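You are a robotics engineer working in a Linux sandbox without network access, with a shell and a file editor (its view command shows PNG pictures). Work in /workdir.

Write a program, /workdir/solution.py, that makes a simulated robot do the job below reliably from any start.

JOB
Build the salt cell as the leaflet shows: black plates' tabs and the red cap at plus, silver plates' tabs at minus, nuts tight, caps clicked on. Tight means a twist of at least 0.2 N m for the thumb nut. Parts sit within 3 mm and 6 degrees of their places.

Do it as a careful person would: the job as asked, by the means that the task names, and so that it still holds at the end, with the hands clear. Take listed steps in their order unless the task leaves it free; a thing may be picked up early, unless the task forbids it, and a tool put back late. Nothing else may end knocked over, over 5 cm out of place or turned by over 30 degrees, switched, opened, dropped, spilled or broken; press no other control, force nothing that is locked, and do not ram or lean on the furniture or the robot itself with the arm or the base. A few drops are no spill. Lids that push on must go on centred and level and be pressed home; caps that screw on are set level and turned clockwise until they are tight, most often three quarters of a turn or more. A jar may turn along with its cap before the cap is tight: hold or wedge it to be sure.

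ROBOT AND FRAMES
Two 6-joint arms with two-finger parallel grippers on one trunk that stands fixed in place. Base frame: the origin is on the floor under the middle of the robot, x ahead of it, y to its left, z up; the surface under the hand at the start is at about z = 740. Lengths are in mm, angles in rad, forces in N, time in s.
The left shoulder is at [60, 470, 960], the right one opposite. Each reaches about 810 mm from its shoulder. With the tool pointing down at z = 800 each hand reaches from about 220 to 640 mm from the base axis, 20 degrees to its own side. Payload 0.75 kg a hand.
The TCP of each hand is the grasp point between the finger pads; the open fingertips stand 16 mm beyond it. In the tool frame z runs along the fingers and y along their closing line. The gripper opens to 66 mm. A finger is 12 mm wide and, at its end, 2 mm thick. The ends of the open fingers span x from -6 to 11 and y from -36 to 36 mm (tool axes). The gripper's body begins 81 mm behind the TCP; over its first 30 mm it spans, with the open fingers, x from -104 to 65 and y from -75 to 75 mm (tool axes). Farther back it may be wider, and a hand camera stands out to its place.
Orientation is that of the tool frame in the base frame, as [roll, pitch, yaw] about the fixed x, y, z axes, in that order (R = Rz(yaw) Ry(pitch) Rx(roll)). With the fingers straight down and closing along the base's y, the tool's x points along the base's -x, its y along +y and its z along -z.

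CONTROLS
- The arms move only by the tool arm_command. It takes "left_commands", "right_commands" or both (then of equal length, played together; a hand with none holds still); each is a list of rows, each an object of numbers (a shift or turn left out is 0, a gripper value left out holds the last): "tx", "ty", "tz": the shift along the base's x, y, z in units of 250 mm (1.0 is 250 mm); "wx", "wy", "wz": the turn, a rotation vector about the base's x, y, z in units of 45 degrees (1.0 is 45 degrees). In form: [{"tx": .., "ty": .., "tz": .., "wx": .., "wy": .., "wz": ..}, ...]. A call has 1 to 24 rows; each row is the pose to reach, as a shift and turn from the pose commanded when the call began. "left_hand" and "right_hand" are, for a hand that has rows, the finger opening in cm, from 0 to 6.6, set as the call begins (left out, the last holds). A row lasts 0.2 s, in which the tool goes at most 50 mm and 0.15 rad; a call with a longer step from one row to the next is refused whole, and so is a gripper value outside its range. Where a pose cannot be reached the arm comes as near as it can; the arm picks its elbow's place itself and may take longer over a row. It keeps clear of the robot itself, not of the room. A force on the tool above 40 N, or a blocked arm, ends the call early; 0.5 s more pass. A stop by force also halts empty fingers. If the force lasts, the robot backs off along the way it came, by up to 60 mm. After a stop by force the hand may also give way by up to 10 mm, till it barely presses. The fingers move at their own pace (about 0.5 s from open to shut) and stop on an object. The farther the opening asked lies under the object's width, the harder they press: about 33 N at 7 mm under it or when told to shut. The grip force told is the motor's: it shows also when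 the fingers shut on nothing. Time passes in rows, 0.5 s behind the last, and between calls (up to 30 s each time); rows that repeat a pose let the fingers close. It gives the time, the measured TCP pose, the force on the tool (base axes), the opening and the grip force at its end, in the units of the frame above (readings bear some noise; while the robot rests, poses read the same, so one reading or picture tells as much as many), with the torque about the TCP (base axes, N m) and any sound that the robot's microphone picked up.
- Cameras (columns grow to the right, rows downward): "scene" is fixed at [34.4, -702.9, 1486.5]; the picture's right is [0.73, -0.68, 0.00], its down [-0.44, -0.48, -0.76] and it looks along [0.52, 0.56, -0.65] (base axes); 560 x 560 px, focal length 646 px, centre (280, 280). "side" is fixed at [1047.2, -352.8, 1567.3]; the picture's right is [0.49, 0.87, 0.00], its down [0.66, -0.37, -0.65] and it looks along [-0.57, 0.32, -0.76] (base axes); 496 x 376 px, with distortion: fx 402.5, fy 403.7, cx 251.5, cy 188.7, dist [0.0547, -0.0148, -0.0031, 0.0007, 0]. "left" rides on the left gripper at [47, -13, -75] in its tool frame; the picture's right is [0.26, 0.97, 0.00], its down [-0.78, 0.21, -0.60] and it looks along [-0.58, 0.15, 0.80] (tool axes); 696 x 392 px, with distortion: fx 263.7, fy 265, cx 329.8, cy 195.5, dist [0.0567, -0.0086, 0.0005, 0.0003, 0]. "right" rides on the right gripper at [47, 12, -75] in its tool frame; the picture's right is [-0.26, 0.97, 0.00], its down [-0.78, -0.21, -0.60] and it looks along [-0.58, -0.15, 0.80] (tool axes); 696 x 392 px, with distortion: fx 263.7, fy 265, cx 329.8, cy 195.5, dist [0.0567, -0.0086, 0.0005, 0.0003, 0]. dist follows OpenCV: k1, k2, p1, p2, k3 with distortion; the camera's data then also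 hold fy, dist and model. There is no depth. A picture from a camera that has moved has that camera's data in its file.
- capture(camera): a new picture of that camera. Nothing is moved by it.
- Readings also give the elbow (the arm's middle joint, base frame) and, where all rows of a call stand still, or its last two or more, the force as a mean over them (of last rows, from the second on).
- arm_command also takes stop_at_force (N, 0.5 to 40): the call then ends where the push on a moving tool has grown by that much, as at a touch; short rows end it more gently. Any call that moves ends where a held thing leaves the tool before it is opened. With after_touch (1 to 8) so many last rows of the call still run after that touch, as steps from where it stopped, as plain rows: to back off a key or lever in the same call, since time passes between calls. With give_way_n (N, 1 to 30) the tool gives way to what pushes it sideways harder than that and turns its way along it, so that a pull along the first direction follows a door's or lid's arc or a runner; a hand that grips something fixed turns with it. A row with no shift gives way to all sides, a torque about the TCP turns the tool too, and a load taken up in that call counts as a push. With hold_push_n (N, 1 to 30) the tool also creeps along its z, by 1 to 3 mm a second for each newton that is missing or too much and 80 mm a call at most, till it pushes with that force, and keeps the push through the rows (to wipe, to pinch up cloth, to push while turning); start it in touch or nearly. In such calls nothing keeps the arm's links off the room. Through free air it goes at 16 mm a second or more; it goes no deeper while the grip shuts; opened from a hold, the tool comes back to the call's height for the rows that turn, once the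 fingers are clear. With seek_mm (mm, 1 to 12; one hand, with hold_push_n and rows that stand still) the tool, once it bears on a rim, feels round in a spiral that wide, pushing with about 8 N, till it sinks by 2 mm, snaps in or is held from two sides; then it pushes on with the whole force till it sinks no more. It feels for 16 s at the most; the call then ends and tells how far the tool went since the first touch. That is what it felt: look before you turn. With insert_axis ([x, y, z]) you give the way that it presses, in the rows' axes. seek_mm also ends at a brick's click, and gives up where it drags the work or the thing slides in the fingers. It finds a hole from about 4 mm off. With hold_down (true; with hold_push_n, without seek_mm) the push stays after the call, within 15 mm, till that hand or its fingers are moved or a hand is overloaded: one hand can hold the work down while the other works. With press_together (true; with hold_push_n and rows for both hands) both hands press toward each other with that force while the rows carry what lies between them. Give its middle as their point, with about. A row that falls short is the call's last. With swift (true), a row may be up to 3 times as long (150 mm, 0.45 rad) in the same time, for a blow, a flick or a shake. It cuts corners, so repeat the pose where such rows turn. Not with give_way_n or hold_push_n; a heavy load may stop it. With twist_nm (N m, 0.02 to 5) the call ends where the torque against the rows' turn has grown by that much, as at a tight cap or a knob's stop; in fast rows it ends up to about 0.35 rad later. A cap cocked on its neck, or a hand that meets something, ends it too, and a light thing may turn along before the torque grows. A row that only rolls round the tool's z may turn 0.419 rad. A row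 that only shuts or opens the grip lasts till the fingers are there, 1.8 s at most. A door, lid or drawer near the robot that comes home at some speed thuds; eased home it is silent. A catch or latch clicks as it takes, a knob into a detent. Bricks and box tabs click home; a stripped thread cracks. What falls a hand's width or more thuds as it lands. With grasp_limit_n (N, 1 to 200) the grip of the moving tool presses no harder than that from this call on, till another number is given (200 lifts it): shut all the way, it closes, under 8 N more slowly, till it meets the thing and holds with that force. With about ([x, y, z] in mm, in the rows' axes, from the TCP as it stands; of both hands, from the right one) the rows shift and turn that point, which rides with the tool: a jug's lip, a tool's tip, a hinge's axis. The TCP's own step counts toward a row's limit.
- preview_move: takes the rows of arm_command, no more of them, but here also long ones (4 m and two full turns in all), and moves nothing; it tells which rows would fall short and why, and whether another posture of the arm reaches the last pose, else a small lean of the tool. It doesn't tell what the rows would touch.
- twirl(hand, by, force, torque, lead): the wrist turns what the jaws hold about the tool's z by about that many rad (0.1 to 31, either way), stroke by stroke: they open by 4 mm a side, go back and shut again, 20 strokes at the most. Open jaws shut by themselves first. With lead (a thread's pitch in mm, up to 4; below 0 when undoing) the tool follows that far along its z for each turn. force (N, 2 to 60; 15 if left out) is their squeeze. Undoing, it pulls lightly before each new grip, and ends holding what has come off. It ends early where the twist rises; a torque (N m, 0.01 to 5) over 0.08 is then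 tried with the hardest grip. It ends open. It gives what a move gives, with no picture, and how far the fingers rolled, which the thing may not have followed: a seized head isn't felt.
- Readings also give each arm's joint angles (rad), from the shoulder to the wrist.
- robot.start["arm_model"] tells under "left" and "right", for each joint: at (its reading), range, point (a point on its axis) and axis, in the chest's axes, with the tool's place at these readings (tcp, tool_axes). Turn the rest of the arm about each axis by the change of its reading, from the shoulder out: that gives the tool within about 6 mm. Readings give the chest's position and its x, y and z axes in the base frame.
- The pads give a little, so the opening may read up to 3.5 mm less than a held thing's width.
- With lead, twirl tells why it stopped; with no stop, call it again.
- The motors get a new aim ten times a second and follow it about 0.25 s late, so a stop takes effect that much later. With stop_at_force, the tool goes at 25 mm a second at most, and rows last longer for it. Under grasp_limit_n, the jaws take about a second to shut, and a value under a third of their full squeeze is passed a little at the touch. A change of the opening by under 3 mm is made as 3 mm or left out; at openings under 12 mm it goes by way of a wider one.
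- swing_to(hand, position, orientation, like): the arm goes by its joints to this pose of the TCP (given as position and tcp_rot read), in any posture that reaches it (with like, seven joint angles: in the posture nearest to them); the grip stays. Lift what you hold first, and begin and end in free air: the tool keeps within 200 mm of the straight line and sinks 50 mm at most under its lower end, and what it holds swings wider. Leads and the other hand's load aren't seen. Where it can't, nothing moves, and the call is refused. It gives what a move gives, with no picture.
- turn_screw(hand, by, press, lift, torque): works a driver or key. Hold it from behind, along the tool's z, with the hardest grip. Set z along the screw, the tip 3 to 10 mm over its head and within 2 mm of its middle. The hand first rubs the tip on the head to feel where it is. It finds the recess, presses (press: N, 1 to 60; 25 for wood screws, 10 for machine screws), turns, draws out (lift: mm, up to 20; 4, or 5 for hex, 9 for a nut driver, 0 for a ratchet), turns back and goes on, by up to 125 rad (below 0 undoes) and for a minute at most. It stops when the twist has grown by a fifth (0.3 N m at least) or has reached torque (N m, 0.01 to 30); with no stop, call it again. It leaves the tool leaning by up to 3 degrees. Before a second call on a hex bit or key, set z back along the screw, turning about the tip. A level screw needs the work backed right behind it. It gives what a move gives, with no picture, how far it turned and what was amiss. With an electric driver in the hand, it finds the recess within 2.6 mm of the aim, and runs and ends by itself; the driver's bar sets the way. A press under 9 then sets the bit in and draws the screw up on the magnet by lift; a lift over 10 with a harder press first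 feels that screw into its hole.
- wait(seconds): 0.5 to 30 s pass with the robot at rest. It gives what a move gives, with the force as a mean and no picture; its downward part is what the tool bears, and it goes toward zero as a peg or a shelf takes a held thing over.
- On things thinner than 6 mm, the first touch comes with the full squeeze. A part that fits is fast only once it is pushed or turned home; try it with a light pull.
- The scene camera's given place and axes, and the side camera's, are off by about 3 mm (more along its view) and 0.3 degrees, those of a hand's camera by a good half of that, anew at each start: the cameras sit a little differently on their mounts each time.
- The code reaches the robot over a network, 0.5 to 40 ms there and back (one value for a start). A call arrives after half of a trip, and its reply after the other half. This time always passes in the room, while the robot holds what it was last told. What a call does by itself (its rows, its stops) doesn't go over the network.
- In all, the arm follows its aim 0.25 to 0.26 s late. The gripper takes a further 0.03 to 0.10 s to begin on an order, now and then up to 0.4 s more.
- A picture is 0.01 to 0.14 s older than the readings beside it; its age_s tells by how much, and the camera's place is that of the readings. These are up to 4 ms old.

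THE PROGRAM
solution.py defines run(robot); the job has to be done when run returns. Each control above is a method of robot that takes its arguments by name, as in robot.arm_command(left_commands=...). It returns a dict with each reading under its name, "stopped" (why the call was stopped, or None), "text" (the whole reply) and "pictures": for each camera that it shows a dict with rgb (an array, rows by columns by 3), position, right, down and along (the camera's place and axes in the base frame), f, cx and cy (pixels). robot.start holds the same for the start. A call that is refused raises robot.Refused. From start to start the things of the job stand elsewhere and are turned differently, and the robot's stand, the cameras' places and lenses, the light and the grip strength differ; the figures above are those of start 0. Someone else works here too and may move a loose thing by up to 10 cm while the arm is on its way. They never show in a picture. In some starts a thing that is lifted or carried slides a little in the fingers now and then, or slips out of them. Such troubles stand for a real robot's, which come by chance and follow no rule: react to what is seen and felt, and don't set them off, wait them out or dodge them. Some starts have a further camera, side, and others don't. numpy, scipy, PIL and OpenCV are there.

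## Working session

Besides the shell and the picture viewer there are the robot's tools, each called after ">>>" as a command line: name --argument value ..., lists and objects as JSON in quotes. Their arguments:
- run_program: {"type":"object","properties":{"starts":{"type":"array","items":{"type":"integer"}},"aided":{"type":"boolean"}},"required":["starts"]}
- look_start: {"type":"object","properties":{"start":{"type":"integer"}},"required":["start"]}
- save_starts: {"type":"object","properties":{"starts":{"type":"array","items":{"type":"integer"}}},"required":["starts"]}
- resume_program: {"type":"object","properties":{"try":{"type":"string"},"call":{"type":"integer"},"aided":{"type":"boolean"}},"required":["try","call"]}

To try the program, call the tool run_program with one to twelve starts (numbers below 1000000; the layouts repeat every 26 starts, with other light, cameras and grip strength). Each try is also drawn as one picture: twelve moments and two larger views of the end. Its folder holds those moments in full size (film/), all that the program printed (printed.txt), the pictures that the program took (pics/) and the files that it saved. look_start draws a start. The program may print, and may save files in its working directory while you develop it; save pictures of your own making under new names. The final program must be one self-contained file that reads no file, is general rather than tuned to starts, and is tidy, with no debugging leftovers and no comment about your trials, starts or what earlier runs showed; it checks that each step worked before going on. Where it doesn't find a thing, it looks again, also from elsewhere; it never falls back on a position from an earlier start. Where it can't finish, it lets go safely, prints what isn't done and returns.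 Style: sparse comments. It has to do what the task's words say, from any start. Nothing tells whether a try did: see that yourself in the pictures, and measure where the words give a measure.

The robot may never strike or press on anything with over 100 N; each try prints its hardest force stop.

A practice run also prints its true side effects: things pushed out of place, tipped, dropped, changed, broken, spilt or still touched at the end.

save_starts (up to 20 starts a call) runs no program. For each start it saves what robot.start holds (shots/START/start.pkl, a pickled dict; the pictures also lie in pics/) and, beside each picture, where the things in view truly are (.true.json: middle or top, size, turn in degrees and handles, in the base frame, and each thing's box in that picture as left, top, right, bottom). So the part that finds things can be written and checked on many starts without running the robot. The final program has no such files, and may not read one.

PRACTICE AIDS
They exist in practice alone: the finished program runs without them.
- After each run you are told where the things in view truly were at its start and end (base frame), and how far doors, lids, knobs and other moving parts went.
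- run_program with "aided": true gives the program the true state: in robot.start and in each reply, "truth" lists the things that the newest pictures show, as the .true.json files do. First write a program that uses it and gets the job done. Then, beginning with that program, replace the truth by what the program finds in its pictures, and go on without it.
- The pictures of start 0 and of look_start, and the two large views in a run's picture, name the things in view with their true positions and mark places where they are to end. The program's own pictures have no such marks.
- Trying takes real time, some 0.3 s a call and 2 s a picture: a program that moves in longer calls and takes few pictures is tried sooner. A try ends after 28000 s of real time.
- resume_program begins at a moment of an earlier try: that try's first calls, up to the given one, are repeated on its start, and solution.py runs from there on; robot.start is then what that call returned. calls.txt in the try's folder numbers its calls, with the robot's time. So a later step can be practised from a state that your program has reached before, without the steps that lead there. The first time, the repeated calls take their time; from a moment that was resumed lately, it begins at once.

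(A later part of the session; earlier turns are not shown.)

>>> run_program --starts '[22,14,4,25,6,19,1,2,7,3,5,8]' --aided true

```text
start 22: the program ran to its end; ended at 1669 s after 847 calls; force stops 0; side effects: none; picture: runs/038_start22/film.png
truly, at the start (base frame, mm): anode plate middle [560.0, 230.0, 755.0], turned -156.0 degrees; spacer ring middle [284.0, -250.0, 744.0], turned 119.0 degrees; spacer ring middle [635.0, -65.0, 744.0], turned 7.0 degrees; cathode plate middle [538.0, -368.0, 755.0], turned -159.0 degrees; spacer ring middle [311.0, -33.0, 744.0], turned 178.0 degrees; spacer ring middle [400.0, 28.0, 744.0], turned -67.0 degrees; anode plate middle [593.0, 157.0, 755.0], turned -156.0 degrees; spacer ring middle [304.0, 154.0, 744.0], turned 51.0 degrees; spacer ring middle [685.0, -198.0, 744.0], turned -131.0 degrees; cathode plate middle [567.0, -443.0, 755.0], turned -159.0 degrees; spacer ring middle [364.0, 239.0, 744.0], turned 70.0 degrees; spacer ring middle [413.0, -501.0, 744.0], turned 118.0 degrees; anode plate middle [625.0, 84.0, 755.0], turned -156.0 degrees; clamp bar middle [586.0, -521.0, 758.0], turned 21.0 degrees; thumb nut middle [407.0, -165.0, 747.0], turned -14.0 degrees; thumb nut middle [332.0, -217.0, 747.0], turned 27.0 degrees
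truly, at the end (base frame, mm): anode plate middle [550.0, -189.0, 788.0], turned -90.0 degrees; spacer ring middle [551.0, -159.0, 774.0], turned 86.0 degrees; spacer ring middle [551.0, -159.0, 793.0], turned 47.0 degrees; cathode plate middle [551.0, -188.0, 798.0], turned -90.0 degrees; spacer ring middle [551.0, -239.0, 783.0], turned 155.0 degrees; spacer ring middle [550.0, -239.0, 793.0], turned -112.0 degrees; anode plate middle [551.0, -187.0, 769.0], turned -90.0 degrees; spacer ring middle [550.0, -159.0, 803.0], turned 7.0 degrees; spacer ring middle [551.0, -159.0, 783.0], turned -71.0 degrees; cathode plate middle [551.0, -188.0, 779.0], turned -90.0 degrees; spacer ring middle [550.0, -239.0, 803.0], turned 2.0 degrees; spacer ring middle [551.0, -239.0, 774.0], turned 142.0 degrees; anode plate middle [550.0, -189.0, 808.0], turned -90.0 degrees; clamp bar middle [550.0, -199.0, 813.0], turned 90.0 degrees; thumb nut middle [551.0, -239.0, 825.0], turned -146.0 degrees; thumb nut middle [551.0, -159.0, 824.0], turned -173.0 degrees
167 TROUBLE the ring is not where it was
  STOP 566 stopped in row 5 (right hand): the held thing left the tool; the commanded pose is now the measured one
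574 TROUBLE the nut is not between the fingers
   799 heard snap
806 TROUBLE the black cap is not where it was
   841 heard snap
real 3884 cpu 140 pics 193

start 14: the program ran to its end; ended at 2117 s after 1098 calls; force stops 2, the hardest at 52 N; side effects: none; picture: runs/038_start14/film.png
truly, at the start (base frame, mm): anode plate middle [580.0, 279.0, 755.0], turned 169.0 degrees; spacer ring middle [447.0, -299.0, 744.0], turned 156.0 degrees; spacer ring middle [520.0, -492.0, 744.0], turned -111.0 degrees; cathode plate middle [625.0, -322.0, 755.0], turned -177.0 degrees; spacer ring middle [373.0, 60.0, 744.0], turned 84.0 degrees; spacer ring middle [664.0, -83.0, 744.0], turned 55.0 degrees; anode plate middle [565.0, 200.0, 755.0], turned 169.0 degrees; spacer ring middle [397.0, 124.0, 744.0], turned 173.0 degrees; spacer ring middle [419.0, -479.0, 744.0], turned -68.0 degrees; cathode plate middle [629.0, -402.0, 755.0], turned -177.0 degrees; spacer ring middle [422.0, 169.0, 744.0], turned 91.0 degrees; spacer ring middle [412.0, -372.0, 744.0], turned 58.0 degrees; anode plate middle [550.0, 122.0, 755.0], turned 169.0 degrees; clamp bar middle [621.0, -482.0, 758.0], turned 3.0 degrees; thumb nut middle [439.0, -130.0, 747.0], turned -99.0 degrees; thumb nut middle [384.0, -48.0, 747.0], turned 136.0 degrees
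truly, at the end (base frame, mm): anode plate middle [550.0, -139.0, 809.0], turned -90.0 degrees; spacer ring middle [550.0, -110.0, 804.0], turned -119.0 degrees; spacer ring middle [550.0, -190.0, 784.0], turned -63.0 degrees; cathode plate middle [550.0, -138.0, 779.0], turned -90.0 degrees; spacer ring middle [550.0, -110.0, 794.0], turned 76.0 degrees; spacer ring middle [550.0, -109.0, 784.0], turned 120.0 degrees; anode plate middle [551.0, -138.0, 789.0], turned -90.0 degrees; spacer ring middle [550.0, -190.0, 794.0], turned 127.0 degrees; spacer ring middle [551.0, -110.0, 774.0], turned -56.0 degrees; cathode plate middle [550.0, -139.0, 799.0], turned -90.0 degrees; spacer ring middle [550.0, -190.0, 804.0], turned 37.0 degrees; spacer ring middle [550.0, -189.0, 774.0], turned 104.0 degrees; anode plate middle [551.0, -139.0, 769.0], turned -90.0 degrees; clamp bar middle [550.0, -150.0, 813.0], turned 90.0 degrees; thumb nut middle [551.0, -110.0, 825.0], turned -140.0 degrees; thumb nut middle [550.0, -190.0, 825.0], turned 102.0 degrees
108 TROUBLE the ring is not where it was
  STOP 204 stopped in row 6 (right hand): the force on the tool passed its limit at 40 N (the readings are from after the stop); the commanded pose is now the measured one
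  STOP 210 stopped in row 1 (right hand): the force on the tool passed its limit at 52 N (the readings are from after the stop); the commanded pose is now the measured one
219 TROUBLE the ring is not in its place
  STOP 599 stopped in row 4 (right hand): the held thing left the tool; the commanded pose is now the measured one
604 TROUBLE the nut is not between the fingers
  STOP 618 stopped in row 5 (right hand): the held thing left the tool; the commanded pose is now the measured one
624 TROUBLE the nut is not between the fingers
  STOP 659 stopped in row 4 (right hand): the held thing left the tool; the commanded pose is now the measured one
666 TROUBLE the nut is not between the fingers
  STOP 687 stopped in row 4 (right hand): the held thing left the tool; the commanded pose is now the measured one
694 TROUBLE the nut is not between the fingers
  STOP 706 stopped in row 4 (right hand): the held thing left the tool; the commanded pose is now the measured one
714 TROUBLE the nut is not between the fingers
  STOP 727 stopped in row 4 (right hand): the held thing left the tool; the commanded pose is now the measured one
734 TROUBLE the nut is not between the fingers
  STOP 883 stopped in row 5 (right hand): the held thing left the tool; the commanded pose is now the measured one
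890 TROUBLE the nut is not between the fingers
  STOP 913 stopped in row 3 (right hand): the held thing left the tool; the commanded pose is now the measured one
921 TROUBLE the nut is not between the fingers
  STOP 936 stopped in row 5 (right hand): the held thing left the tool; the commanded pose is now the measured one
943 TROUBLE the nut is not between the fingers
  STOP 988 stopped in row 4 (right hand): the held thing left the tool; the commanded pose is now the measured one
994 TROUBLE the nut is not between the fingers
   1061 heard snap
   1092 heard snap
real 4195 cpu 152 pics 229

start 4: the program ran to its end; ended at 1417 s after 732 calls; force stops 0; side effects: none; picture: runs/038_start4/film.png
truly, at the start (base frame, mm): anode plate middle [627.0, 291.0, 755.0], turned 179.0 degrees; spacer ring middle [497.0, 37.0, 744.0], turned -76.0 degrees; spacer ring middle [698.0, -153.0, 744.0], turned 101.0 degrees; cathode plate middle [562.0, -351.0, 755.0], turned 166.0 degrees; spacer ring middle [421.0, 145.0, 744.0], turned -67.0 degrees; spacer ring middle [413.0, -198.0, 744.0], turned -134.0 degrees; anode plate middle [625.0, 211.0, 755.0], turned 179.0 degrees; spacer ring middle [364.0, 44.0, 744.0], turned -59.0 degrees; spacer ring middle [323.0, -435.0, 744.0], turned 77.0 degrees; cathode plate middle [542.0, -428.0, 755.0], turned 166.0 degrees; spacer ring middle [409.0, 203.0, 744.0], turned -42.0 degrees; spacer ring middle [371.0, -230.0, 744.0], turned 3.0 degrees; anode plate middle [624.0, 131.0, 755.0], turned 179.0 degrees; clamp bar middle [511.0, -503.0, 758.0], turned -14.0 degrees; thumb nut middle [439.0, -29.0, 747.0], turned -167.0 degrees; thumb nut middle [428.0, -129.0, 747.0], turned 9.0 degrees
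truly, at the end (base frame, mm): anode plate middle [549.0, -139.0, 809.0], turned -91.0 degrees; spacer ring middle [550.0, -109.0, 784.0], turned 31.0 degrees; cathode plate middle [549.0, -139.0, 799.0], turned -91.0 degrees; spacer ring middle [550.0, -110.0, 804.0], turned -79.0 degrees; spacer ring middle [549.0, -190.0, 784.0], turned -146.0 degrees; anode plate middle [550.0, -138.0, 789.0], turned -91.0 degrees; spacer ring middle [550.0, -109.0, 794.0], turned -105.0 degrees; spacer ring middle [550.0, -110.0, 774.0], turned 65.0 degrees; cathode plate middle [550.0, -138.0, 779.0], turned -91.0 degrees; spacer ring middle [549.0, -190.0, 804.0], turned -53.0 degrees; spacer ring middle [549.0, -189.0, 774.0], turned -6.0 degrees; anode plate middle [549.0, -139.0, 769.0], turned -90.0 degrees; clamp bar middle [549.0, -149.0, 813.0], turned -91.0 degrees; thumb nut middle [549.0, -189.0, 825.0], turned 161.0 degrees; thumb nut middle [550.0, -109.0, 825.0], turned -37.0 degrees; red terminal cap middle [572.0, -29.0, 808.0], turned -175.0 degrees
647 TROUBLE the red cap lies the other way round
   681 heard snap
689 TROUBLE the black cap is not where it was
   726 heard snap
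real 2914 cpu 83 pics 163

start 25: the program ran to its end; ended at 1320 s after 836 calls; force stops 0; side effects: none; picture: runs/038_start25/film.png
truly, at the start (base frame, mm): anode plate middle [580.0, 347.0, 755.0], turned 178.0 degrees; spacer ring middle [348.0, -56.0, 744.0], turned -119.0 degrees; spacer ring middle [700.0, -388.0, 744.0], turned -81.0 degrees; cathode plate middle [597.0, -288.0, 755.0], turned 172.0 degrees; spacer ring middle [472.0, 60.0, 744.0], turned -30.0 degrees; spacer ring middle [333.0, -125.0, 744.0], turned 168.0 degrees; anode plate middle [577.0, 267.0, 755.0], turned 178.0 degrees; spacer ring middle [455.0, 266.0, 744.0], turned -10.0 degrees; spacer ring middle [255.0, -156.0, 744.0], turned -3.0 degrees; cathode plate middle [586.0, -367.0, 755.0], turned 172.0 degrees; spacer ring middle [696.0, 147.0, 744.0], turned -77.0 degrees; spacer ring middle [333.0, -242.0, 744.0], turned 67.0 degrees; anode plate middle [573.0, 187.0, 755.0], turned 178.0 degrees; clamp bar middle [564.0, -445.0, 758.0], turned -8.0 degrees; thumb nut middle [450.0, -59.0, 747.0], turned 60.0 degrees; thumb nut middle [435.0, -110.0, 747.0], turned 24.0 degrees
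truly, at the end (base frame, mm): anode plate middle [580.0, 347.0, 755.0], turned 178.0 degrees; spacer ring middle [551.0, -140.0, 784.0], turned -118.0 degrees; spacer ring middle [551.0, -60.0, 794.0], turned -44.0 degrees; cathode plate middle [551.0, -89.0, 799.0], turned -90.0 degrees; spacer ring middle [551.0, -140.0, 794.0], turned -69.0 degrees; spacer ring middle [551.0, -60.0, 784.0], turned -132.0 degrees; anode plate middle [551.0, -89.0, 789.0], turned -90.0 degrees; spacer ring middle [551.0, -60.0, 804.0], turned -45.0 degrees; spacer ring middle [551.0, -140.0, 774.0], turned 71.0 degrees; cathode plate middle [551.0, -89.0, 779.0], turned -90.0 degrees; spacer ring middle [534.0, -136.0, 804.0], turned -47.0 degrees; spacer ring middle [551.0, -60.0, 774.0], turned 127.0 degrees; anode plate middle [551.0, -89.0, 769.0], turned -90.0 degrees; clamp bar middle [287.0, 137.0, 744.0], turned 91.0 degrees; thumb nut middle [450.0, -59.0, 747.0], turned 60.0 degrees; thumb nut middle [435.0, -110.0, 747.0], turned 24.0 degrees
366 TROUBLE the ring does not go on
435 TROUBLE the ring does not go on
504 TROUBLE the ring does not go on
573 TROUBLE the ring does not go on
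642 TROUBLE the ring is not in its place
720 TROUBLE no ring is to be found
777 TROUBLE no ring is to be found
835 TROUBLE no ring is to be found
Stopped, since no ring is to be found. Not done: ring, black plate, bar, nut, nut, red cap, black cap
real 2475 cpu 153 pics 293

start 6: the program ran to its end; ended at 1782 s after 929 calls; force stops 0; side effects: none; picture: runs/038_start6/film.png
truly, at the start (base frame, mm): anode plate middle [687.0, 325.0, 755.0], turned 157.0 degrees; spacer ring middle [380.0, 361.0, 744.0], turned 149.0 degrees; spacer ring middle [669.0, -282.0, 744.0], turned 80.0 degrees; cathode plate middle [542.0, -260.0, 755.0], turned -174.0 degrees; spacer ring middle [469.0, 300.0, 744.0], turned 7.0 degrees; spacer ring middle [357.0, -263.0, 744.0], turned 38.0 degrees; anode plate middle [656.0, 251.0, 755.0], turned 157.0 degrees; spacer ring middle [449.0, 350.0, 744.0], turned -120.0 degrees; spacer ring middle [333.0, -70.0, 744.0], turned -131.0 degrees; cathode plate middle [550.0, -339.0, 755.0], turned -174.0 degrees; spacer ring middle [480.0, 240.0, 744.0], turned 160.0 degrees; spacer ring middle [466.0, -175.0, 744.0], turned -7.0 degrees; anode plate middle [625.0, 177.0, 755.0], turned 157.0 degrees; clamp bar middle [547.0, -420.0, 758.0], turned 6.0 degrees; thumb nut middle [419.0, -28.0, 747.0], turned 92.0 degrees; thumb nut middle [456.0, -124.0, 747.0], turned 137.0 degrees
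truly, at the end (base frame, mm): anode plate middle [598.0, -41.0, 809.0], turned -90.0 degrees; spacer ring middle [599.0, -11.0, 804.0], turned -163.0 degrees; spacer ring middle [599.0, -92.0, 784.0], turned 106.0 degrees; cathode plate middle [599.0, -40.0, 799.0], turned -90.0 degrees; spacer ring middle [599.0, -92.0, 794.0], turned -54.0 degrees; spacer ring middle [599.0, -91.0, 774.0], turned 92.0 degrees; anode plate middle [598.0, -41.0, 789.0], turned -90.0 degrees; spacer ring middle [599.0, -91.0, 804.0], turned -178.0 degrees; spacer ring middle [599.0, -11.0, 774.0], turned -60.0 degrees; cathode plate middle [599.0, -40.0, 779.0], turned -90.0 degrees; spacer ring middle [599.0, -11.0, 794.0], turned -177.0 degrees; spacer ring middle [599.0, -11.0, 784.0], turned 31.0 degrees; anode plate middle [600.0, -41.0, 769.0], turned -90.0 degrees; clamp bar middle [598.0, -51.0, 813.0], turned -90.0 degrees; thumb nut middle [599.0, -11.0, 825.0], turned 27.0 degrees; thumb nut middle [599.0, -91.0, 825.0], turned 59.0 degrees
430 TROUBLE the nut is not where it was
   856 heard snap
863 TROUBLE the black cap is not where it was
867 TROUBLE the black cap is not where it was
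871 TROUBLE the black cap is not where it was
875 TROUBLE the black cap is not where it was
879 TROUBLE the black cap is not where it was
887 TROUBLE the black cap did not come along
   923 heard snap
real 3835 cpu 155 pics 196

start 19: the program ran to its end; ended at 1847 s after 997 calls; force stops 1, the hardest at 40 N; side effects: none; picture: runs/038_start19/film.png
truly, at the start (base frame, mm): anode plate middle [697.0, 348.0, 755.0], turned 164.0 degrees; spacer ring middle [547.0, 237.0, 744.0], turned 20.0 degrees; spacer ring middle [379.0, -209.0, 744.0], turned -40.0 degrees; cathode plate middle [658.0, -254.0, 755.0], turned 176.0 degrees; spacer ring middle [505.0, 353.0, 744.0], turned 85.0 degrees; spacer ring middle [400.0, 49.0, 744.0], turned -70.0 degrees; anode plate middle [675.0, 271.0, 755.0], turned 164.0 degrees; spacer ring middle [420.0, 8.0, 744.0], turned -25.0 degrees; spacer ring middle [546.0, -301.0, 744.0], turned 73.0 degrees; cathode plate middle [653.0, -334.0, 755.0], turned 176.0 degrees; spacer ring middle [452.0, 190.0, 744.0], turned 8.0 degrees; spacer ring middle [480.0, -230.0, 744.0], turned 134.0 degrees; anode plate middle [653.0, 194.0, 755.0], turned 164.0 degrees; clamp bar middle [637.0, -413.0, 758.0], turned -4.0 degrees; thumb nut middle [515.0, -9.0, 747.0], turned -109.0 degrees; thumb nut middle [467.0, -83.0, 747.0], turned 32.0 degrees
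truly, at the end (base frame, mm): anode plate middle [599.0, -39.0, 809.0], turned -90.0 degrees; spacer ring middle [600.0, -9.0, 804.0], turned -34.0 degrees; spacer ring middle [600.0, -89.0, 774.0], turned 3.0 degrees; cathode plate middle [599.0, -39.0, 799.0], turned -90.0 degrees; spacer ring middle [599.0, -90.0, 804.0], turned -11.0 degrees; spacer ring middle [600.0, -10.0, 774.0], turned -59.0 degrees; anode plate middle [600.0, -38.0, 789.0], turned -91.0 degrees; spacer ring middle [600.0, -9.0, 784.0], turned -2.0 degrees; spacer ring middle [600.0, -10.0, 794.0], turned 151.0 degrees; cathode plate middle [600.0, -39.0, 779.0], turned -90.0 degrees; spacer ring middle [599.0, -90.0, 794.0], turned -4.0 degrees; spacer ring middle [599.0, -89.0, 784.0], turned 173.0 degrees; anode plate middle [600.0, -39.0, 769.0], turned -90.0 degrees; clamp bar middle [600.0, -50.0, 813.0], turned 90.0 degrees; thumb nut middle [600.0, -90.0, 825.0], turned -141.0 degrees; thumb nut middle [600.0, -10.0, 825.0], turned -8.0 degrees
  STOP 427 stopped in row 4 (right hand): the force on the tool passed its limit at 40 N (the readings are from after the stop); the commanded pose is now the measured one
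  STOP 799 stopped in row 3 (right hand): the held thing left the tool; the commanded pose is now the measured one
806 TROUBLE the nut is not between the fingers
  STOP 830 stopped in row 3 (right hand): the held thing left the tool; the commanded pose is now the measured one
834 TROUBLE the nut is not between the fingers
   949 heard snap
957 TROUBLE the black cap is not where it was
   991 heard snap
real 4515 cpu 115 pics 197

start 1: the program ran to its end; ended at 2822 s after 1752 calls; force stops 0; side effects: none; picture: runs/038_start1/film.png
truly, at the start (base frame, mm): anode plate middle [610.0, 369.0, 755.0], turned -150.0 degrees; spacer ring middle [467.0, 43.0, 744.0], turned -86.0 degrees; spacer ring middle [433.0, -441.0, 744.0], turned -8.0 degrees; cathode plate middle [631.0, -220.0, 755.0], turned 180.0 degrees; spacer ring middle [354.0, 89.0, 744.0], turned -83.0 degrees; spacer ring middle [383.0, -47.0, 744.0], turned 24.0 degrees; anode plate middle [650.0, 299.0, 755.0], turned -150.0 degrees; spacer ring middle [357.0, 202.0, 744.0], turned 12.0 degrees; spacer ring middle [505.0, -369.0, 744.0], turned -164.0 degrees; cathode plate middle [631.0, -300.0, 755.0], turned 180.0 degrees; spacer ring middle [487.0, 206.0, 744.0], turned -178.0 degrees; spacer ring middle [460.0, -124.0, 744.0], turned -111.0 degrees; anode plate middle [691.0, 230.0, 755.0], turned -150.0 degrees; clamp bar middle [620.0, -380.0, 758.0], turned 0.0 degrees; thumb nut middle [385.0, -1.0, 747.0], turned -56.0 degrees; thumb nut middle [435.0, -35.0, 747.0], turned 47.0 degrees
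truly, at the end (base frame, mm): anode plate middle [599.0, -40.0, 809.0], turned -90.0 degrees; spacer ring middle [600.0, -91.0, 794.0], turned -100.0 degrees; spacer ring middle [599.0, -91.0, 774.0], turned 87.0 degrees; cathode plate middle [600.0, -41.0, 799.0], turned -90.0 degrees; spacer ring middle [601.0, -11.0, 774.0], turned -84.0 degrees; spacer ring middle [600.0, -11.0, 784.0], turned 62.0 degrees; anode plate middle [601.0, -40.0, 789.0], turned -90.0 degrees; spacer ring middle [600.0, -91.0, 804.0], turned -26.0 degrees; spacer ring middle [599.0, -91.0, 784.0], turned -100.0 degrees; cathode plate middle [600.0, -41.0, 779.0], turned -90.0 degrees; spacer ring middle [600.0, -12.0, 804.0], turned 121.0 degrees; spacer ring middle [600.0, -11.0, 794.0], turned -60.0 degrees; anode plate middle [601.0, -40.0, 769.0], turned -90.0 degrees; clamp bar middle [600.0, -51.0, 813.0], turned 90.0 degrees; thumb nut middle [600.0, -11.0, 825.0], turned -172.0 degrees; thumb nut middle [600.0, -91.0, 825.0], turned 38.0 degrees
  STOP 862 stopped in row 1 (right hand): the held thing left the tool; the commanded pose is now the measured one
866 TROUBLE the nut is not between the fingers
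1582 TROUBLE the nut does not get tight
   1634 heard snap
   1656 left hand out of reach, approached as far as the arm can row 5 (row 5: the arm would meet the robot's body; short by 4.0 mm and 0.0 rad)
1718 TROUBLE the black cap does not go on
   1746 heard snap
real 7552 cpu 128 pics 246

start 2: the program ran to its end; ended at 1576 s after 829 calls; force stops 0; side effects: none; picture: runs/038_start2/film.png
truly, at the start (base frame, mm): anode plate middle [573.0, 328.0, 755.0], turned 173.0 degrees; spacer ring middle [422.0, 269.0, 744.0], turned -46.0 degrees; spacer ring middle [353.0, -261.0, 744.0], turned -154.0 degrees; cathode plate middle [563.0, -314.0, 755.0], turned -177.0 degrees; spacer ring middle [343.0, 131.0, 744.0], turned -126.0 degrees; spacer ring middle [454.0, -277.0, 744.0], turned 137.0 degrees; anode plate middle [564.0, 249.0, 755.0], turned 173.0 degrees; spacer ring middle [309.0, 174.0, 744.0], turned -76.0 degrees; spacer ring middle [401.0, -491.0, 744.0], turned 56.0 degrees; cathode plate middle [567.0, -394.0, 755.0], turned -177.0 degrees; spacer ring middle [694.0, 234.0, 744.0], turned 113.0 degrees; spacer ring middle [428.0, -65.0, 744.0], turned 1.0 degrees; anode plate middle [555.0, 169.0, 755.0], turned 173.0 degrees; clamp bar middle [560.0, -475.0, 758.0], turned 3.0 degrees; thumb nut middle [380.0, -20.0, 747.0], turned -163.0 degrees; thumb nut middle [446.0, -194.0, 747.0], turned -115.0 degrees
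truly, at the end (base frame, mm): anode plate middle [549.0, -89.0, 809.0], turned -90.0 degrees; spacer ring middle [550.0, -59.0, 804.0], turned -71.0 degrees; spacer ring middle [549.0, -139.0, 774.0], turned -131.0 degrees; cathode plate middle [549.0, -88.0, 799.0], turned -91.0 degrees; spacer ring middle [550.0, -59.0, 794.0], turned -155.0 degrees; spacer ring middle [550.0, -60.0, 784.0], turned -175.0 degrees; anode plate middle [549.0, -88.0, 789.0], turned -90.0 degrees; spacer ring middle [549.0, -140.0, 794.0], turned -52.0 degrees; cathode plate middle [550.0, -89.0, 779.0], turned -90.0 degrees; spacer ring middle [549.0, -139.0, 804.0], turned 102.0 degrees; spacer ring middle [549.0, -139.0, 784.0], turned -21.0 degrees; anode plate middle [549.0, -89.0, 769.0], turned -90.0 degrees; clamp bar middle [549.0, -100.0, 813.0], turned 89.0 degrees; thumb nut middle [549.0, -139.0, 825.0], turned 145.0 degrees; thumb nut middle [550.0, -59.0, 825.0], turned -156.0 degrees; red terminal cap middle [572.0, 21.0, 808.0], turned 171.0 degrees
  STOP 98 stopped in row 6 (right hand): the held thing left the tool; the commanded pose is now the measured one
98 TROUBLE the black plate slipped out of the fingers
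  STOP 690 stopped in row 3 (right hand): the held thing left the tool; the commanded pose is now the measured one
697 TROUBLE the nut is not between the fingers
   791 heard snap
   823 heard snap
real 3293 cpu 108 pics 190

start 7: the program ran to its end; ended at 1533 s after 803 calls; force stops 0; side effects: none; picture: runs/038_start7/film.png
truly, at the start (base frame, mm): anode plate middle [590.0, 226.0, 755.0], turned -174.0 degrees; spacer ring middle [375.0, -15.0, 744.0], turned 43.0 degrees; spacer ring middle [580.0, -507.0, 744.0], turned 58.0 degrees; cathode plate middle [695.0, -354.0, 755.0], turned -169.0 degrees; spacer ring middle [477.0, 100.0, 744.0], turned 4.0 degrees; spacer ring middle [434.0, -501.0, 744.0], turned 39.0 degrees; anode plate middle [598.0, 147.0, 755.0], turned -174.0 degrees; spacer ring middle [379.0, 215.0, 744.0], turned 123.0 degrees; spacer ring middle [349.0, -106.0, 744.0], turned 163.0 degrees; cathode plate middle [711.0, -432.0, 755.0], turned -169.0 degrees; spacer ring middle [359.0, 90.0, 744.0], turned -49.0 degrees; spacer ring middle [440.0, -187.0, 744.0], turned -49.0 degrees; anode plate middle [607.0, 67.0, 755.0], turned -174.0 degrees; clamp bar middle [716.0, -513.0, 758.0], turned 11.0 degrees; thumb nut middle [343.0, -215.0, 747.0], turned -107.0 degrees; thumb nut middle [399.0, -336.0, 747.0], turned -29.0 degrees
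truly, at the end (base frame, mm): anode plate middle [549.0, -189.0, 808.0], turned -90.0 degrees; spacer ring middle [549.0, -160.0, 793.0], turned 32.0 degrees; spacer ring middle [549.0, -239.0, 783.0], turned 104.0 degrees; cathode plate middle [549.0, -189.0, 778.0], turned -90.0 degrees; spacer ring middle [549.0, -160.0, 803.0], turned -27.0 degrees; spacer ring middle [550.0, -159.0, 774.0], turned 60.0 degrees; anode plate middle [550.0, -189.0, 788.0], turned -91.0 degrees; spacer ring middle [549.0, -240.0, 803.0], turned 112.0 degrees; spacer ring middle [549.0, -239.0, 773.0], turned 163.0 degrees; cathode plate middle [550.0, -189.0, 798.0], turned -91.0 degrees; spacer ring middle [549.0, -240.0, 793.0], turned -72.0 degrees; spacer ring middle [550.0, -159.0, 783.0], turned -45.0 degrees; anode plate middle [550.0, -189.0, 769.0], turned -90.0 degrees; clamp bar middle [549.0, -200.0, 813.0], turned 89.0 degrees; thumb nut middle [549.0, -240.0, 825.0], turned 75.0 degrees; thumb nut middle [550.0, -160.0, 825.0], turned 168.0 degrees
  STOP 485 stopped in row 5 (right hand): the held thing left the tool; the commanded pose is now the measured one
494 TROUBLE the nut is not between the fingers
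  STOP 517 stopped in row 5 (right hand): the held thing left the tool; the commanded pose is now the measured one
525 TROUBLE the nut is not between the fingers
713 TROUBLE the red cap is not where it was
   754 heard snap
   797 heard snap
real 3574 cpu 90 pics 167

start 3: the program ran to its end; ended at 1903 s after 972 calls; force stops 0; side effects: none; picture: runs/038_start3/film.png
truly, at the start (base frame, mm): anode plate middle [488.0, 277.0, 755.0], turned -178.0 degrees; spacer ring middle [349.0, 96.0, 744.0], turned 113.0 degrees; spacer ring middle [484.0, -299.0, 744.0], turned 81.0 degrees; cathode plate middle [595.0, -354.0, 755.0], turned -176.0 degrees; spacer ring middle [411.0, -91.0, 744.0], turned 107.0 degrees; spacer ring middle [454.0, -384.0, 744.0], turned 138.0 degrees; anode plate middle [491.0, 197.0, 755.0], turned -178.0 degrees; spacer ring middle [618.0, 96.0, 744.0], turned -90.0 degrees; spacer ring middle [632.0, -157.0, 744.0], turned 120.0 degrees; cathode plate middle [600.0, -434.0, 755.0], turned -176.0 degrees; spacer ring middle [651.0, -112.0, 744.0], turned -40.0 degrees; spacer ring middle [275.0, -324.0, 744.0], turned 117.0 degrees; anode plate middle [494.0, 117.0, 755.0], turned -178.0 degrees; clamp bar middle [594.0, -515.0, 758.0], turned 4.0 degrees; thumb nut middle [452.0, -180.0, 747.0], turned 120.0 degrees; thumb nut middle [424.0, -270.0, 747.0], turned -108.0 degrees
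truly, at the end (base frame, mm): anode plate middle [550.0, -141.0, 809.0], turned -90.0 degrees; spacer ring middle [550.0, -111.0, 804.0], turned 81.0 degrees; spacer ring middle [550.0, -191.0, 784.0], turned 91.0 degrees; cathode plate middle [550.0, -140.0, 779.0], turned -91.0 degrees; spacer ring middle [550.0, -191.0, 794.0], turned 92.0 degrees; spacer ring middle [550.0, -192.0, 774.0], turned 150.0 degrees; anode plate middle [551.0, -140.0, 789.0], turned -90.0 degrees; spacer ring middle [550.0, -191.0, 804.0], turned -105.0 degrees; spacer ring middle [550.0, -111.0, 784.0], turned 165.0 degrees; cathode plate middle [550.0, -140.0, 799.0], turned -90.0 degrees; spacer ring middle [550.0, -112.0, 794.0], turned -9.0 degrees; spacer ring middle [550.0, -112.0, 774.0], turned 82.0 degrees; anode plate middle [551.0, -140.0, 769.0], turned -90.0 degrees; clamp bar middle [550.0, -151.0, 813.0], turned 89.0 degrees; thumb nut middle [551.0, -191.0, 825.0], turned 120.0 degrees; thumb nut middle [551.0, -111.0, 825.0], turned -156.0 degrees
122 TROUBLE the ring is not where it was
  STOP 541 stopped in row 4 (right hand): the held thing left the tool; the commanded pose is now the measured one
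547 TROUBLE the nut is not between the fingers
  STOP 568 stopped in row 4 (right hand): the held thing left the tool; the commanded pose is now the measured one
575 TROUBLE the nut is not between the fingers
  STOP 587 stopped in row 5 (right hand): the held thing left the tool; the commanded pose is now the measured one
595 TROUBLE the nut is not between the fingers
  STOP 616 stopped in row 4 (right hand): the held thing left the tool; the commanded pose is now the measured one
623 TROUBLE the nut is not between the fingers
  STOP 644 stopped in row 4 (right hand): the held thing left the tool; the commanded pose is now the measured one
651 TROUBLE the nut is not between the fingers
  STOP 663 stopped in row 5 (right hand): the held thing left the tool; the commanded pose is now the measured one
671 TROUBLE the nut is not between the fingers
  STOP 687 stopped in row 5 (right hand): the held thing left the tool; the commanded pose is now the measured one
691 TROUBLE the nut is not between the fingers
   928 heard snap
   967 heard snap
real 4100 cpu 121 pics 197

start 5: the program ran to its end; ended at 1734 s after 918 calls; force stops 0; side effects: none; picture: runs/038_start5/film.png
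truly, at the start (base frame, mm): anode plate middle [520.0, 334.0, 755.0], turned 163.0 degrees; spacer ring middle [445.0, -263.0, 744.0], turned 65.0 degrees; spacer ring middle [407.0, -345.0, 744.0], turned -14.0 degrees; cathode plate middle [615.0, -276.0, 755.0], turned 178.0 degrees; spacer ring middle [342.0, 247.0, 744.0], turned 145.0 degrees; spacer ring middle [369.0, -260.0, 744.0], turned 16.0 degrees; anode plate middle [498.0, 257.0, 755.0], turned 163.0 degrees; spacer ring middle [622.0, 178.0, 744.0], turned -78.0 degrees; spacer ring middle [431.0, -421.0, 744.0], turned 174.0 degrees; cathode plate middle [612.0, -356.0, 755.0], turned 178.0 degrees; spacer ring middle [351.0, 10.0, 744.0], turned 166.0 degrees; spacer ring middle [457.0, -184.0, 744.0], turned -2.0 degrees; anode plate middle [475.0, 180.0, 755.0], turned 163.0 degrees; clamp bar middle [598.0, -436.0, 758.0], turned -2.0 degrees; thumb nut middle [408.0, -101.0, 747.0], turned -46.0 degrees; thumb nut middle [301.0, -213.0, 747.0], turned 17.0 degrees
truly, at the end (base frame, mm): anode plate middle [549.0, -89.0, 809.0], turned -91.0 degrees; spacer ring middle [549.0, -140.0, 784.0], turned 74.0 degrees; spacer ring middle [550.0, -59.0, 774.0], turned 46.0 degrees; cathode plate middle [549.0, -89.0, 799.0], turned -90.0 degrees; spacer ring middle [550.0, -59.0, 804.0], turned 156.0 degrees; spacer ring middle [550.0, -59.0, 784.0], turned 62.0 degrees; anode plate middle [549.0, -88.0, 789.0], turned -91.0 degrees; spacer ring middle [549.0, -139.0, 804.0], turned -117.0 degrees; cathode plate middle [549.0, -88.0, 779.0], turned -91.0 degrees; spacer ring middle [549.0, -139.0, 794.0], turned 152.0 degrees; spacer ring middle [550.0, -60.0, 794.0], turned -24.0 degrees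; anode plate middle [550.0, -89.0, 769.0], turned -91.0 degrees; clamp bar middle [549.0, -99.0, 813.0], turned 89.0 degrees; thumb nut middle [549.0, -139.0, 825.0], turned -81.0 degrees; thumb nut middle [550.0, -59.0, 825.0], turned -42.0 degrees; red terminal cap middle [572.0, 21.0, 809.0], turned 167.0 degrees
  STOP 647 stopped in row 5 (right hand): the held thing left the tool; the commanded pose is now the measured one
655 TROUBLE the nut is not between the fingers
  STOP 669 stopped in row 4 (right hand): the held thing left the tool; the commanded pose is now the measured one
677 TROUBLE the nut is not between the fingers
  STOP 723 stopped in row 3 (right hand): the held thing left the tool; the commanded pose is now the measured one
728 TROUBLE the nut is not between the fingers
770 TROUBLE the red cap is not where it was
804 TROUBLE the red cap has not clicked
820 TROUBLE the red cap has not clicked
836 TROUBLE the red cap has not clicked
852 TROUBLE the red cap has not clicked
868 TROUBLE the red cap has not clicked
884 TROUBLE the red cap has not clicked
900 TROUBLE the red cap has not clicked
916 TROUBLE the red cap has not clicked
Stopped, since the red cap has not clicked. Not done: red cap, black cap
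real 4128 cpu 105 pics 181

start 8: the program ran to its end; ended at 1475 s after 755 calls; force stops 0; side effects: none; picture: runs/038_start8/film.png
truly, at the start (base frame, mm): anode plate middle [662.0, 304.0, 755.0], turned 169.0 degrees; spacer ring middle [446.0, 278.0, 744.0], turned -170.0 degrees; spacer ring middle [399.0, -203.0, 744.0], turned 156.0 degrees; cathode plate middle [577.0, -295.0, 755.0], turned -180.0 degrees; spacer ring middle [395.0, 217.0, 744.0], turned 75.0 degrees; spacer ring middle [357.0, -24.0, 744.0], turned -125.0 degrees; anode plate middle [647.0, 225.0, 755.0], turned 169.0 degrees; spacer ring middle [464.0, -75.0, 744.0], turned -164.0 degrees; spacer ring middle [402.0, -415.0, 744.0], turned 164.0 degrees; cathode plate middle [577.0, -375.0, 755.0], turned -180.0 degrees; spacer ring middle [462.0, 367.0, 744.0], turned -133.0 degrees; spacer ring middle [356.0, -356.0, 744.0], turned 78.0 degrees; anode plate middle [631.0, 147.0, 755.0], turned 169.0 degrees; clamp bar middle [566.0, -456.0, 758.0], turned 0.0 degrees; thumb nut middle [385.0, 19.0, 747.0], turned -9.0 degrees; thumb nut middle [432.0, -268.0, 747.0], turned 124.0 degrees
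truly, at the end (base frame, mm): anode plate middle [549.0, -89.0, 809.0], turned -90.0 degrees; spacer ring middle [550.0, -60.0, 804.0], turned -172.0 degrees; spacer ring middle [550.0, -60.0, 784.0], turned -172.0 degrees; cathode plate middle [549.0, -89.0, 779.0], turned -90.0 degrees; spacer ring middle [549.0, -140.0, 794.0], turned 61.0 degrees; spacer ring middle [549.0, -140.0, 784.0], turned -157.0 degrees; anode plate middle [549.0, -89.0, 789.0], turned -91.0 degrees; spacer ring middle [549.0, -60.0, 794.0], turned -151.0 degrees; cathode plate middle [550.0, -89.0, 799.0], turned -91.0 degrees; spacer ring middle [549.0, -140.0, 804.0], turned -147.0 degrees; anode plate middle [549.0, -89.0, 769.0], turned -90.0 degrees; clamp bar middle [549.0, -101.0, 813.0], turned 89.0 degrees; thumb nut middle [549.0, -140.0, 825.0], turned -35.0 degrees; thumb nut middle [550.0, -60.0, 825.0], turned 95.0 degrees; red terminal cap middle [572.0, 21.0, 808.0], turned 100.0 degrees; black terminal cap middle [530.0, 21.0, 808.0], turned -161.0 degrees
  STOP 631 stopped in row 5 (right hand): the held thing left the tool; the commanded pose is now the measured one
639 TROUBLE the nut is not between the fingers
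   720 heard snap
   749 heard snap
real 3359 cpu 84 pics 155
```

```bash
cd /workdir/runs; for s in 3 7 8; do echo "== $s"; grep -E "stroke|idle|TROUBLE|confirm nut" 038_start$s/log.txt | cut -c1-120; done
```

```text
== 3
 122  252 p41 TROUBLE the ring is not where it was
 443  732 p135 confirm nut 69 1.0 [ 0.15 39.49 82.95]
 454  761 p136 idle [-0.07 -0.05 -0.01 -0.05 -0.03  0.06]
 500  907 p140 stroke 10 [ 0.14 -0.15 -0.24 -0.18 -0.19 -0.05] 78.8 1.0 -36.0
 507  924 p140 stroke 11 [-0.06 -0.15 -0.28 -0.2   0.02  0.02] 78.5 1.0 -36.0
 514  939 p140 stroke 12 [ 0.06 -0.21 -0.19 -0.21 -0.15 -0.06] 78.1 1.0 -36.0
 522  955 p141 stroke 13 [-0.08 -0.19 -0.22 -0.14 -0.15  0.03] 77.4 1.0 -79.0
 529  970 p141 stroke 14 [-0.08 -0.17 -0.24 -0.05 -0.14  0.02] 77.5 1.0 -79.0
 536  986 p141 stroke 15 [-0.   -0.18 -0.15  0.06  0.36  0.41] 77.5 1.0 -79.0
 547 1007 p143 TROUBLE the nut is not between the fingers
 557 1029 p144 idle [-0.06 -0.05 -0.03 -0.07 -0.08  0.09]
 564 1046 p144 stroke 0 [0.53 0.01 0.19 0.07 0.54 0.17] 76.6 0.99 -125.0
 575 1066 p146 TROUBLE the nut is not between the fingers
 585 1088 p147 idle [-0.07 -0.05 -0.04  0.05 -0.02  0.08]
 595 1109 p148 TROUBLE the nut is not between the fingers
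 605 1132 p149 idle [ 0.03 -0.06 -0.11 -0.02 -0.04  0.11]
 612 1148 p149 stroke 0 [0.21 0.05 0.44 0.03 0.31 0.21] 76.7 0.99 -143.0
 623 1168 p151 TROUBLE the nut is not between the fingers
 633 1191 p152 idle [-0.02 -0.09 -0.07 -0.04 -0.06  0.08]
 640 1207 p152 stroke 0 [0.13 0.19 0.43 0.09 0.49 0.17] 76.9 0.97 -145.0
 651 1227 p154 TROUBLE the nut is not between the fingers
 661 1249 p155 idle [-0.08 -0.03 -0.05  0.07  0.02  0.04]
 671 1269 p156 TROUBLE the nut is not between the fingers
 681 1291 p157 idle [-0.03 -0.02 -0.06 -0.07  0.03  0.06]
 691 1310 p158 TROUBLE the nut is not between the fingers
 701 1332 p159 idle [-0.05 -0.06 -0.1  -0.1  -0.03  0.09]
 708 1348 p159 stroke 0 [0.04 0.1  0.18 0.22 0.07 0.25] 76.8 1.0 -148.0
 716 1365 p160 stroke 1 [0.   0.13 0.24 0.24 0.27 0.28] 77.3 1.0 -150.0
 723 1381 p160 stroke 2 [-0.02  0.16  0.08  0.3   0.01  0.34] 77.5 1.0 -150.0
 742 1412 p166 confirm nut 69 1.0 [  0.27 -40.35  82.85]
 754 1442 p167 idle [ 0.08 -0.08 -0.02 -0.05 -0.03  0.06]
 801 1593 p170 stroke 9 [-0.12 -0.08 -0.11 -0.14 -0.07 -0.04] 78.7 1.0 70.0
 810 1612 p171 stroke 10 [ 0.07  0.15 -0.14 -0.16 -0.06  0.09] 78.2 0.98 -42.0
 818 1630 p171 stroke 11 [-0.07 -0.07 -0.14 -0.16 -0.15 -0.02] 77.7 0.98 -42.0
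 826 1648 p171 stroke 12 [ 0.05  0.04 -0.11 -0.12  0.12  0.19] 77.5 0.98 -42.0
 835 1666 p172 stroke 13 [ 0.16 -0.06  0.32  0.17  0.49  0.2 ] 76.8 0.98 -173.0
 843 1685 p172 stroke 14 [ 0.16  0.43 -0.19  0.22  0.44  0.22] 77.5 0.98 -173.0
 856 1711 p174 idle [-0.04  0.   -0.07 -0.03 -0.07  0.07]
 863 1726 p174 stroke 0 [-0.02  0.17 -0.02  0.2  -0.12  0.44] 77.4 0.99 -152.0
 871 1742 p175 stroke 1 [-0.07  0.25 -0.15  0.24 -0.06  0.42] 77.5 0.97 -153.0
 878 1757 p175 stroke 2 [ 0.02  0.24 -0.13  0.31  0.04  0.44] 77.5 0.97 -153.0
 885 1772 p175 stroke 3 [ 0.07  0.24 -0.15  0.34 -0.01  0.43] 77.5 0.97 -153.0
== 7
 382  620 p115 confirm nut 60 1.0 [ 0.04 39.73 83.18]
 394  651 p116 idle [ 0.01  0.08 -0.01 -0.03 -0.06  0.07]
 441  787 p119 stroke 9 [-0.19 -0.29 -0.23 -0.17  0.01  0.09] 78.7 0.94 -50.0
 450  804 p120 stroke 10 [-0.16 -0.28 -0.26 -0.16  0.03 -0.07] 78.2 0.93 -165.0
 458  820 p120 stroke 11 [-0.11 -0.29 -0.18 -0.21  0.11 -0.05] 77.7 0.93 -165.0
 466  836 p120 stroke 12 [-0.14 -0.23 -0.18 -0.13 -0.04 -0.07] 77.5 0.93 -165.0
 475  853 p121 stroke 13 [-0.19 -0.29 -0.1   0.02  0.27  0.21] 76.8 0.95 85.0
 483  870 p121 stroke 14 [0.22 0.2  0.32 0.46 0.27 0.5 ] 77.5 0.95 85.0
 494  890 p122 TROUBLE the nut is not between the fingers
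 505  914 p123 idle [-0.01 -0.03 -0.09 -0.01  0.09  0.09]
 513  931 p123 stroke 0 [0.41 0.26 0.42 0.06 0.43 0.05] 77.2 0.95 179.0
 525  952 p125 TROUBLE the nut is not between the fingers
 536  976 p126 idle [-0.02 -0.07 -0.08 -0.07  0.01  0.14]
 544  994 p126 stroke 0 [0.03 0.34 0.42 0.12 0.64 0.16] 76.5 0.97 169.0
 553 1011 p127 stroke 1 [ 0.    0.29  0.37  0.07  0.53 -0.03] 76.9 0.97 168.0
 571 1039 p133 confirm nut 63 1.0 [  0.65 -40.26  83.06]
 583 1069 p134 idle [ 0.14 -0.06 -0.05 -0.06  0.07  0.09]
 635 1223 p138 stroke 10 [-0.21  0.02 -0.13 -0.    0.04 -0.03] 78.5 0.98 61.0
 643 1240 p138 stroke 11 [-0.32 -0.09 -0.17 -0.01 -0.02 -0.14] 78.0 0.98 61.0
 651 1258 p138 stroke 12 [-0.29 -0.11  0.05  0.04  0.06 -0.09] 77.6 0.98 61.0
 660 1275 p139 stroke 13 [-0.02 -0.03  0.03  0.24  0.03  0.26] 77.0 0.95 -70.0
 668 1292 p139 stroke 14 [0.06 0.36 0.33 0.47 0.07 0.39] 77.5 0.95 -70.0
 676 1310 p139 stroke 15 [0.22 0.01 0.16 0.7  0.02 0.4 ] 77.5 0.95 -70.0
 690 1338 p141 idle [-0.07 -0.03 -0.11 -0.03  0.1   0.07]
 698 1356 p141 stroke 0 [0.11 0.3  0.43 0.09 0.32 0.05] 77.3 0.98 168.0
 707 1373 p142 stroke 1 [0.05 0.27 0.45 0.08 0.43 0.03] 77.5 1.0 168.0
 713 1384 p144 TROUBLE the red cap is not where it was
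== 8
 385  655 p113 confirm nut 60 1.0 [ 0.09 39.38 83.09]
 396  681 p114 idle [-0.02 -0.06 -0.08 -0.1  -0.03 -0.02]
 434  826 p119 stroke 13 [-0.03 -0.11 -0.18 -0.17 -0.2  -0.09] 78.8 0.99 130.0
 441  840 p119 stroke 14 [-0.01 -0.1  -0.15 -0.15 -0.04  0.07] 78.5 0.99 130.0
 448  853 p119 stroke 15 [-0.06 -0.15 -0.18 -0.13 -0.02 -0.18] 78.2 0.99 130.0
 456  867 p120 stroke 16 [-0.13 -0.18 -0.11 -0.11 -0.14 -0.01] 78.0 0.98 166.0
 463  880 p120 stroke 17 [-0.09 -0.08 -0.1  -0.08 -0.04 -0.07] 77.7 0.98 166.0
 470  894 p120 stroke 18 [-0.13 -0.12 -0.2  -0.15 -0.23 -0.1 ] 77.5 0.98 166.0
 478  908 p121 stroke 19 [-0.01 -0.04  0.07  0.08  0.03  0.29] 77.3 0.98 -152.0
 485  922 p121 stroke 20 [ 0.16  0.34 -0.   -0.16  0.32  0.2 ] 77.5 0.98 -152.0
 492  936 p121 stroke 21 [0.03 0.35 0.03 0.01 0.3  0.16] 77.5 0.98 -152.0
 510  961 p127 confirm nut 69 1.0 [  0.46 -40.3   82.88]
 522  989 p128 idle [-0.02 -0.06 -0.07 -0.09 -0.03  0.02]
 569 1129 p131 stroke 9 [-0.16 -0.09 -0.07  0.07 -0.02 -0.05] 78.9 0.98 -11.0
 578 1146 p132 stroke 10 [-0.04 -0.01 -0.04 -0.03  0.   -0.04] 78.3 0.98 -107.0
 586 1163 p132 stroke 11 [-0.13 -0.05 -0.07 -0.03 -0.11 -0.09] 77.9 0.98 -107.0
 594 1180 p132 stroke 12 [-0.11 -0.02 -0.09 -0.04  0.    0.02] 77.5 0.98 -107.0
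 603 1198 p133 stroke 13 [-0.13 -0.09 -0.11 -0.06  0.03  0.29] 77.0 0.99 148.0
 611 1215 p133 stroke 14 [ 0.24  0.18  0.3   0.17  0.33 -0.01] 77.5 0.99 148.0
 619 1232 p133 stroke 15 [-0.1   0.2   0.24  0.11  0.26  0.04] 77.5 0.99 148.0
 628 1249 p134 stroke 16 [-0.04  0.23  0.23  0.25  0.17  0.15] 76.7 1.0 -19.0
 639 1270 p135 TROUBLE the nut is not between the fingers
 650 1294 p136 idle [-0.03 -0.03 -0.07 -0.11  0.09  0.03]
 658 1311 p136 stroke 0 [0.2  0.29 0.07 0.34 0.09 0.32] 77.2 0.98 -21.0
 667 1328 p137 stroke 1 [ 0.19  0.26  0.01  0.32 -0.03  0.36] 76.8 1.0 -33.0
 680 1352 p139 idle [-0.06 -0.07 -0.1  -0.04 -0.07  0.02]
 687 1366 p139 stroke 0 [ 0.25  0.19  0.12 -0.14  0.32  0.17] 77.4 0.99 99.0
 695 1380 p140 stroke 1 [ 0.12  0.06  0.16 -0.02  0.33  0.21] 77.3 0.98 97.0
```

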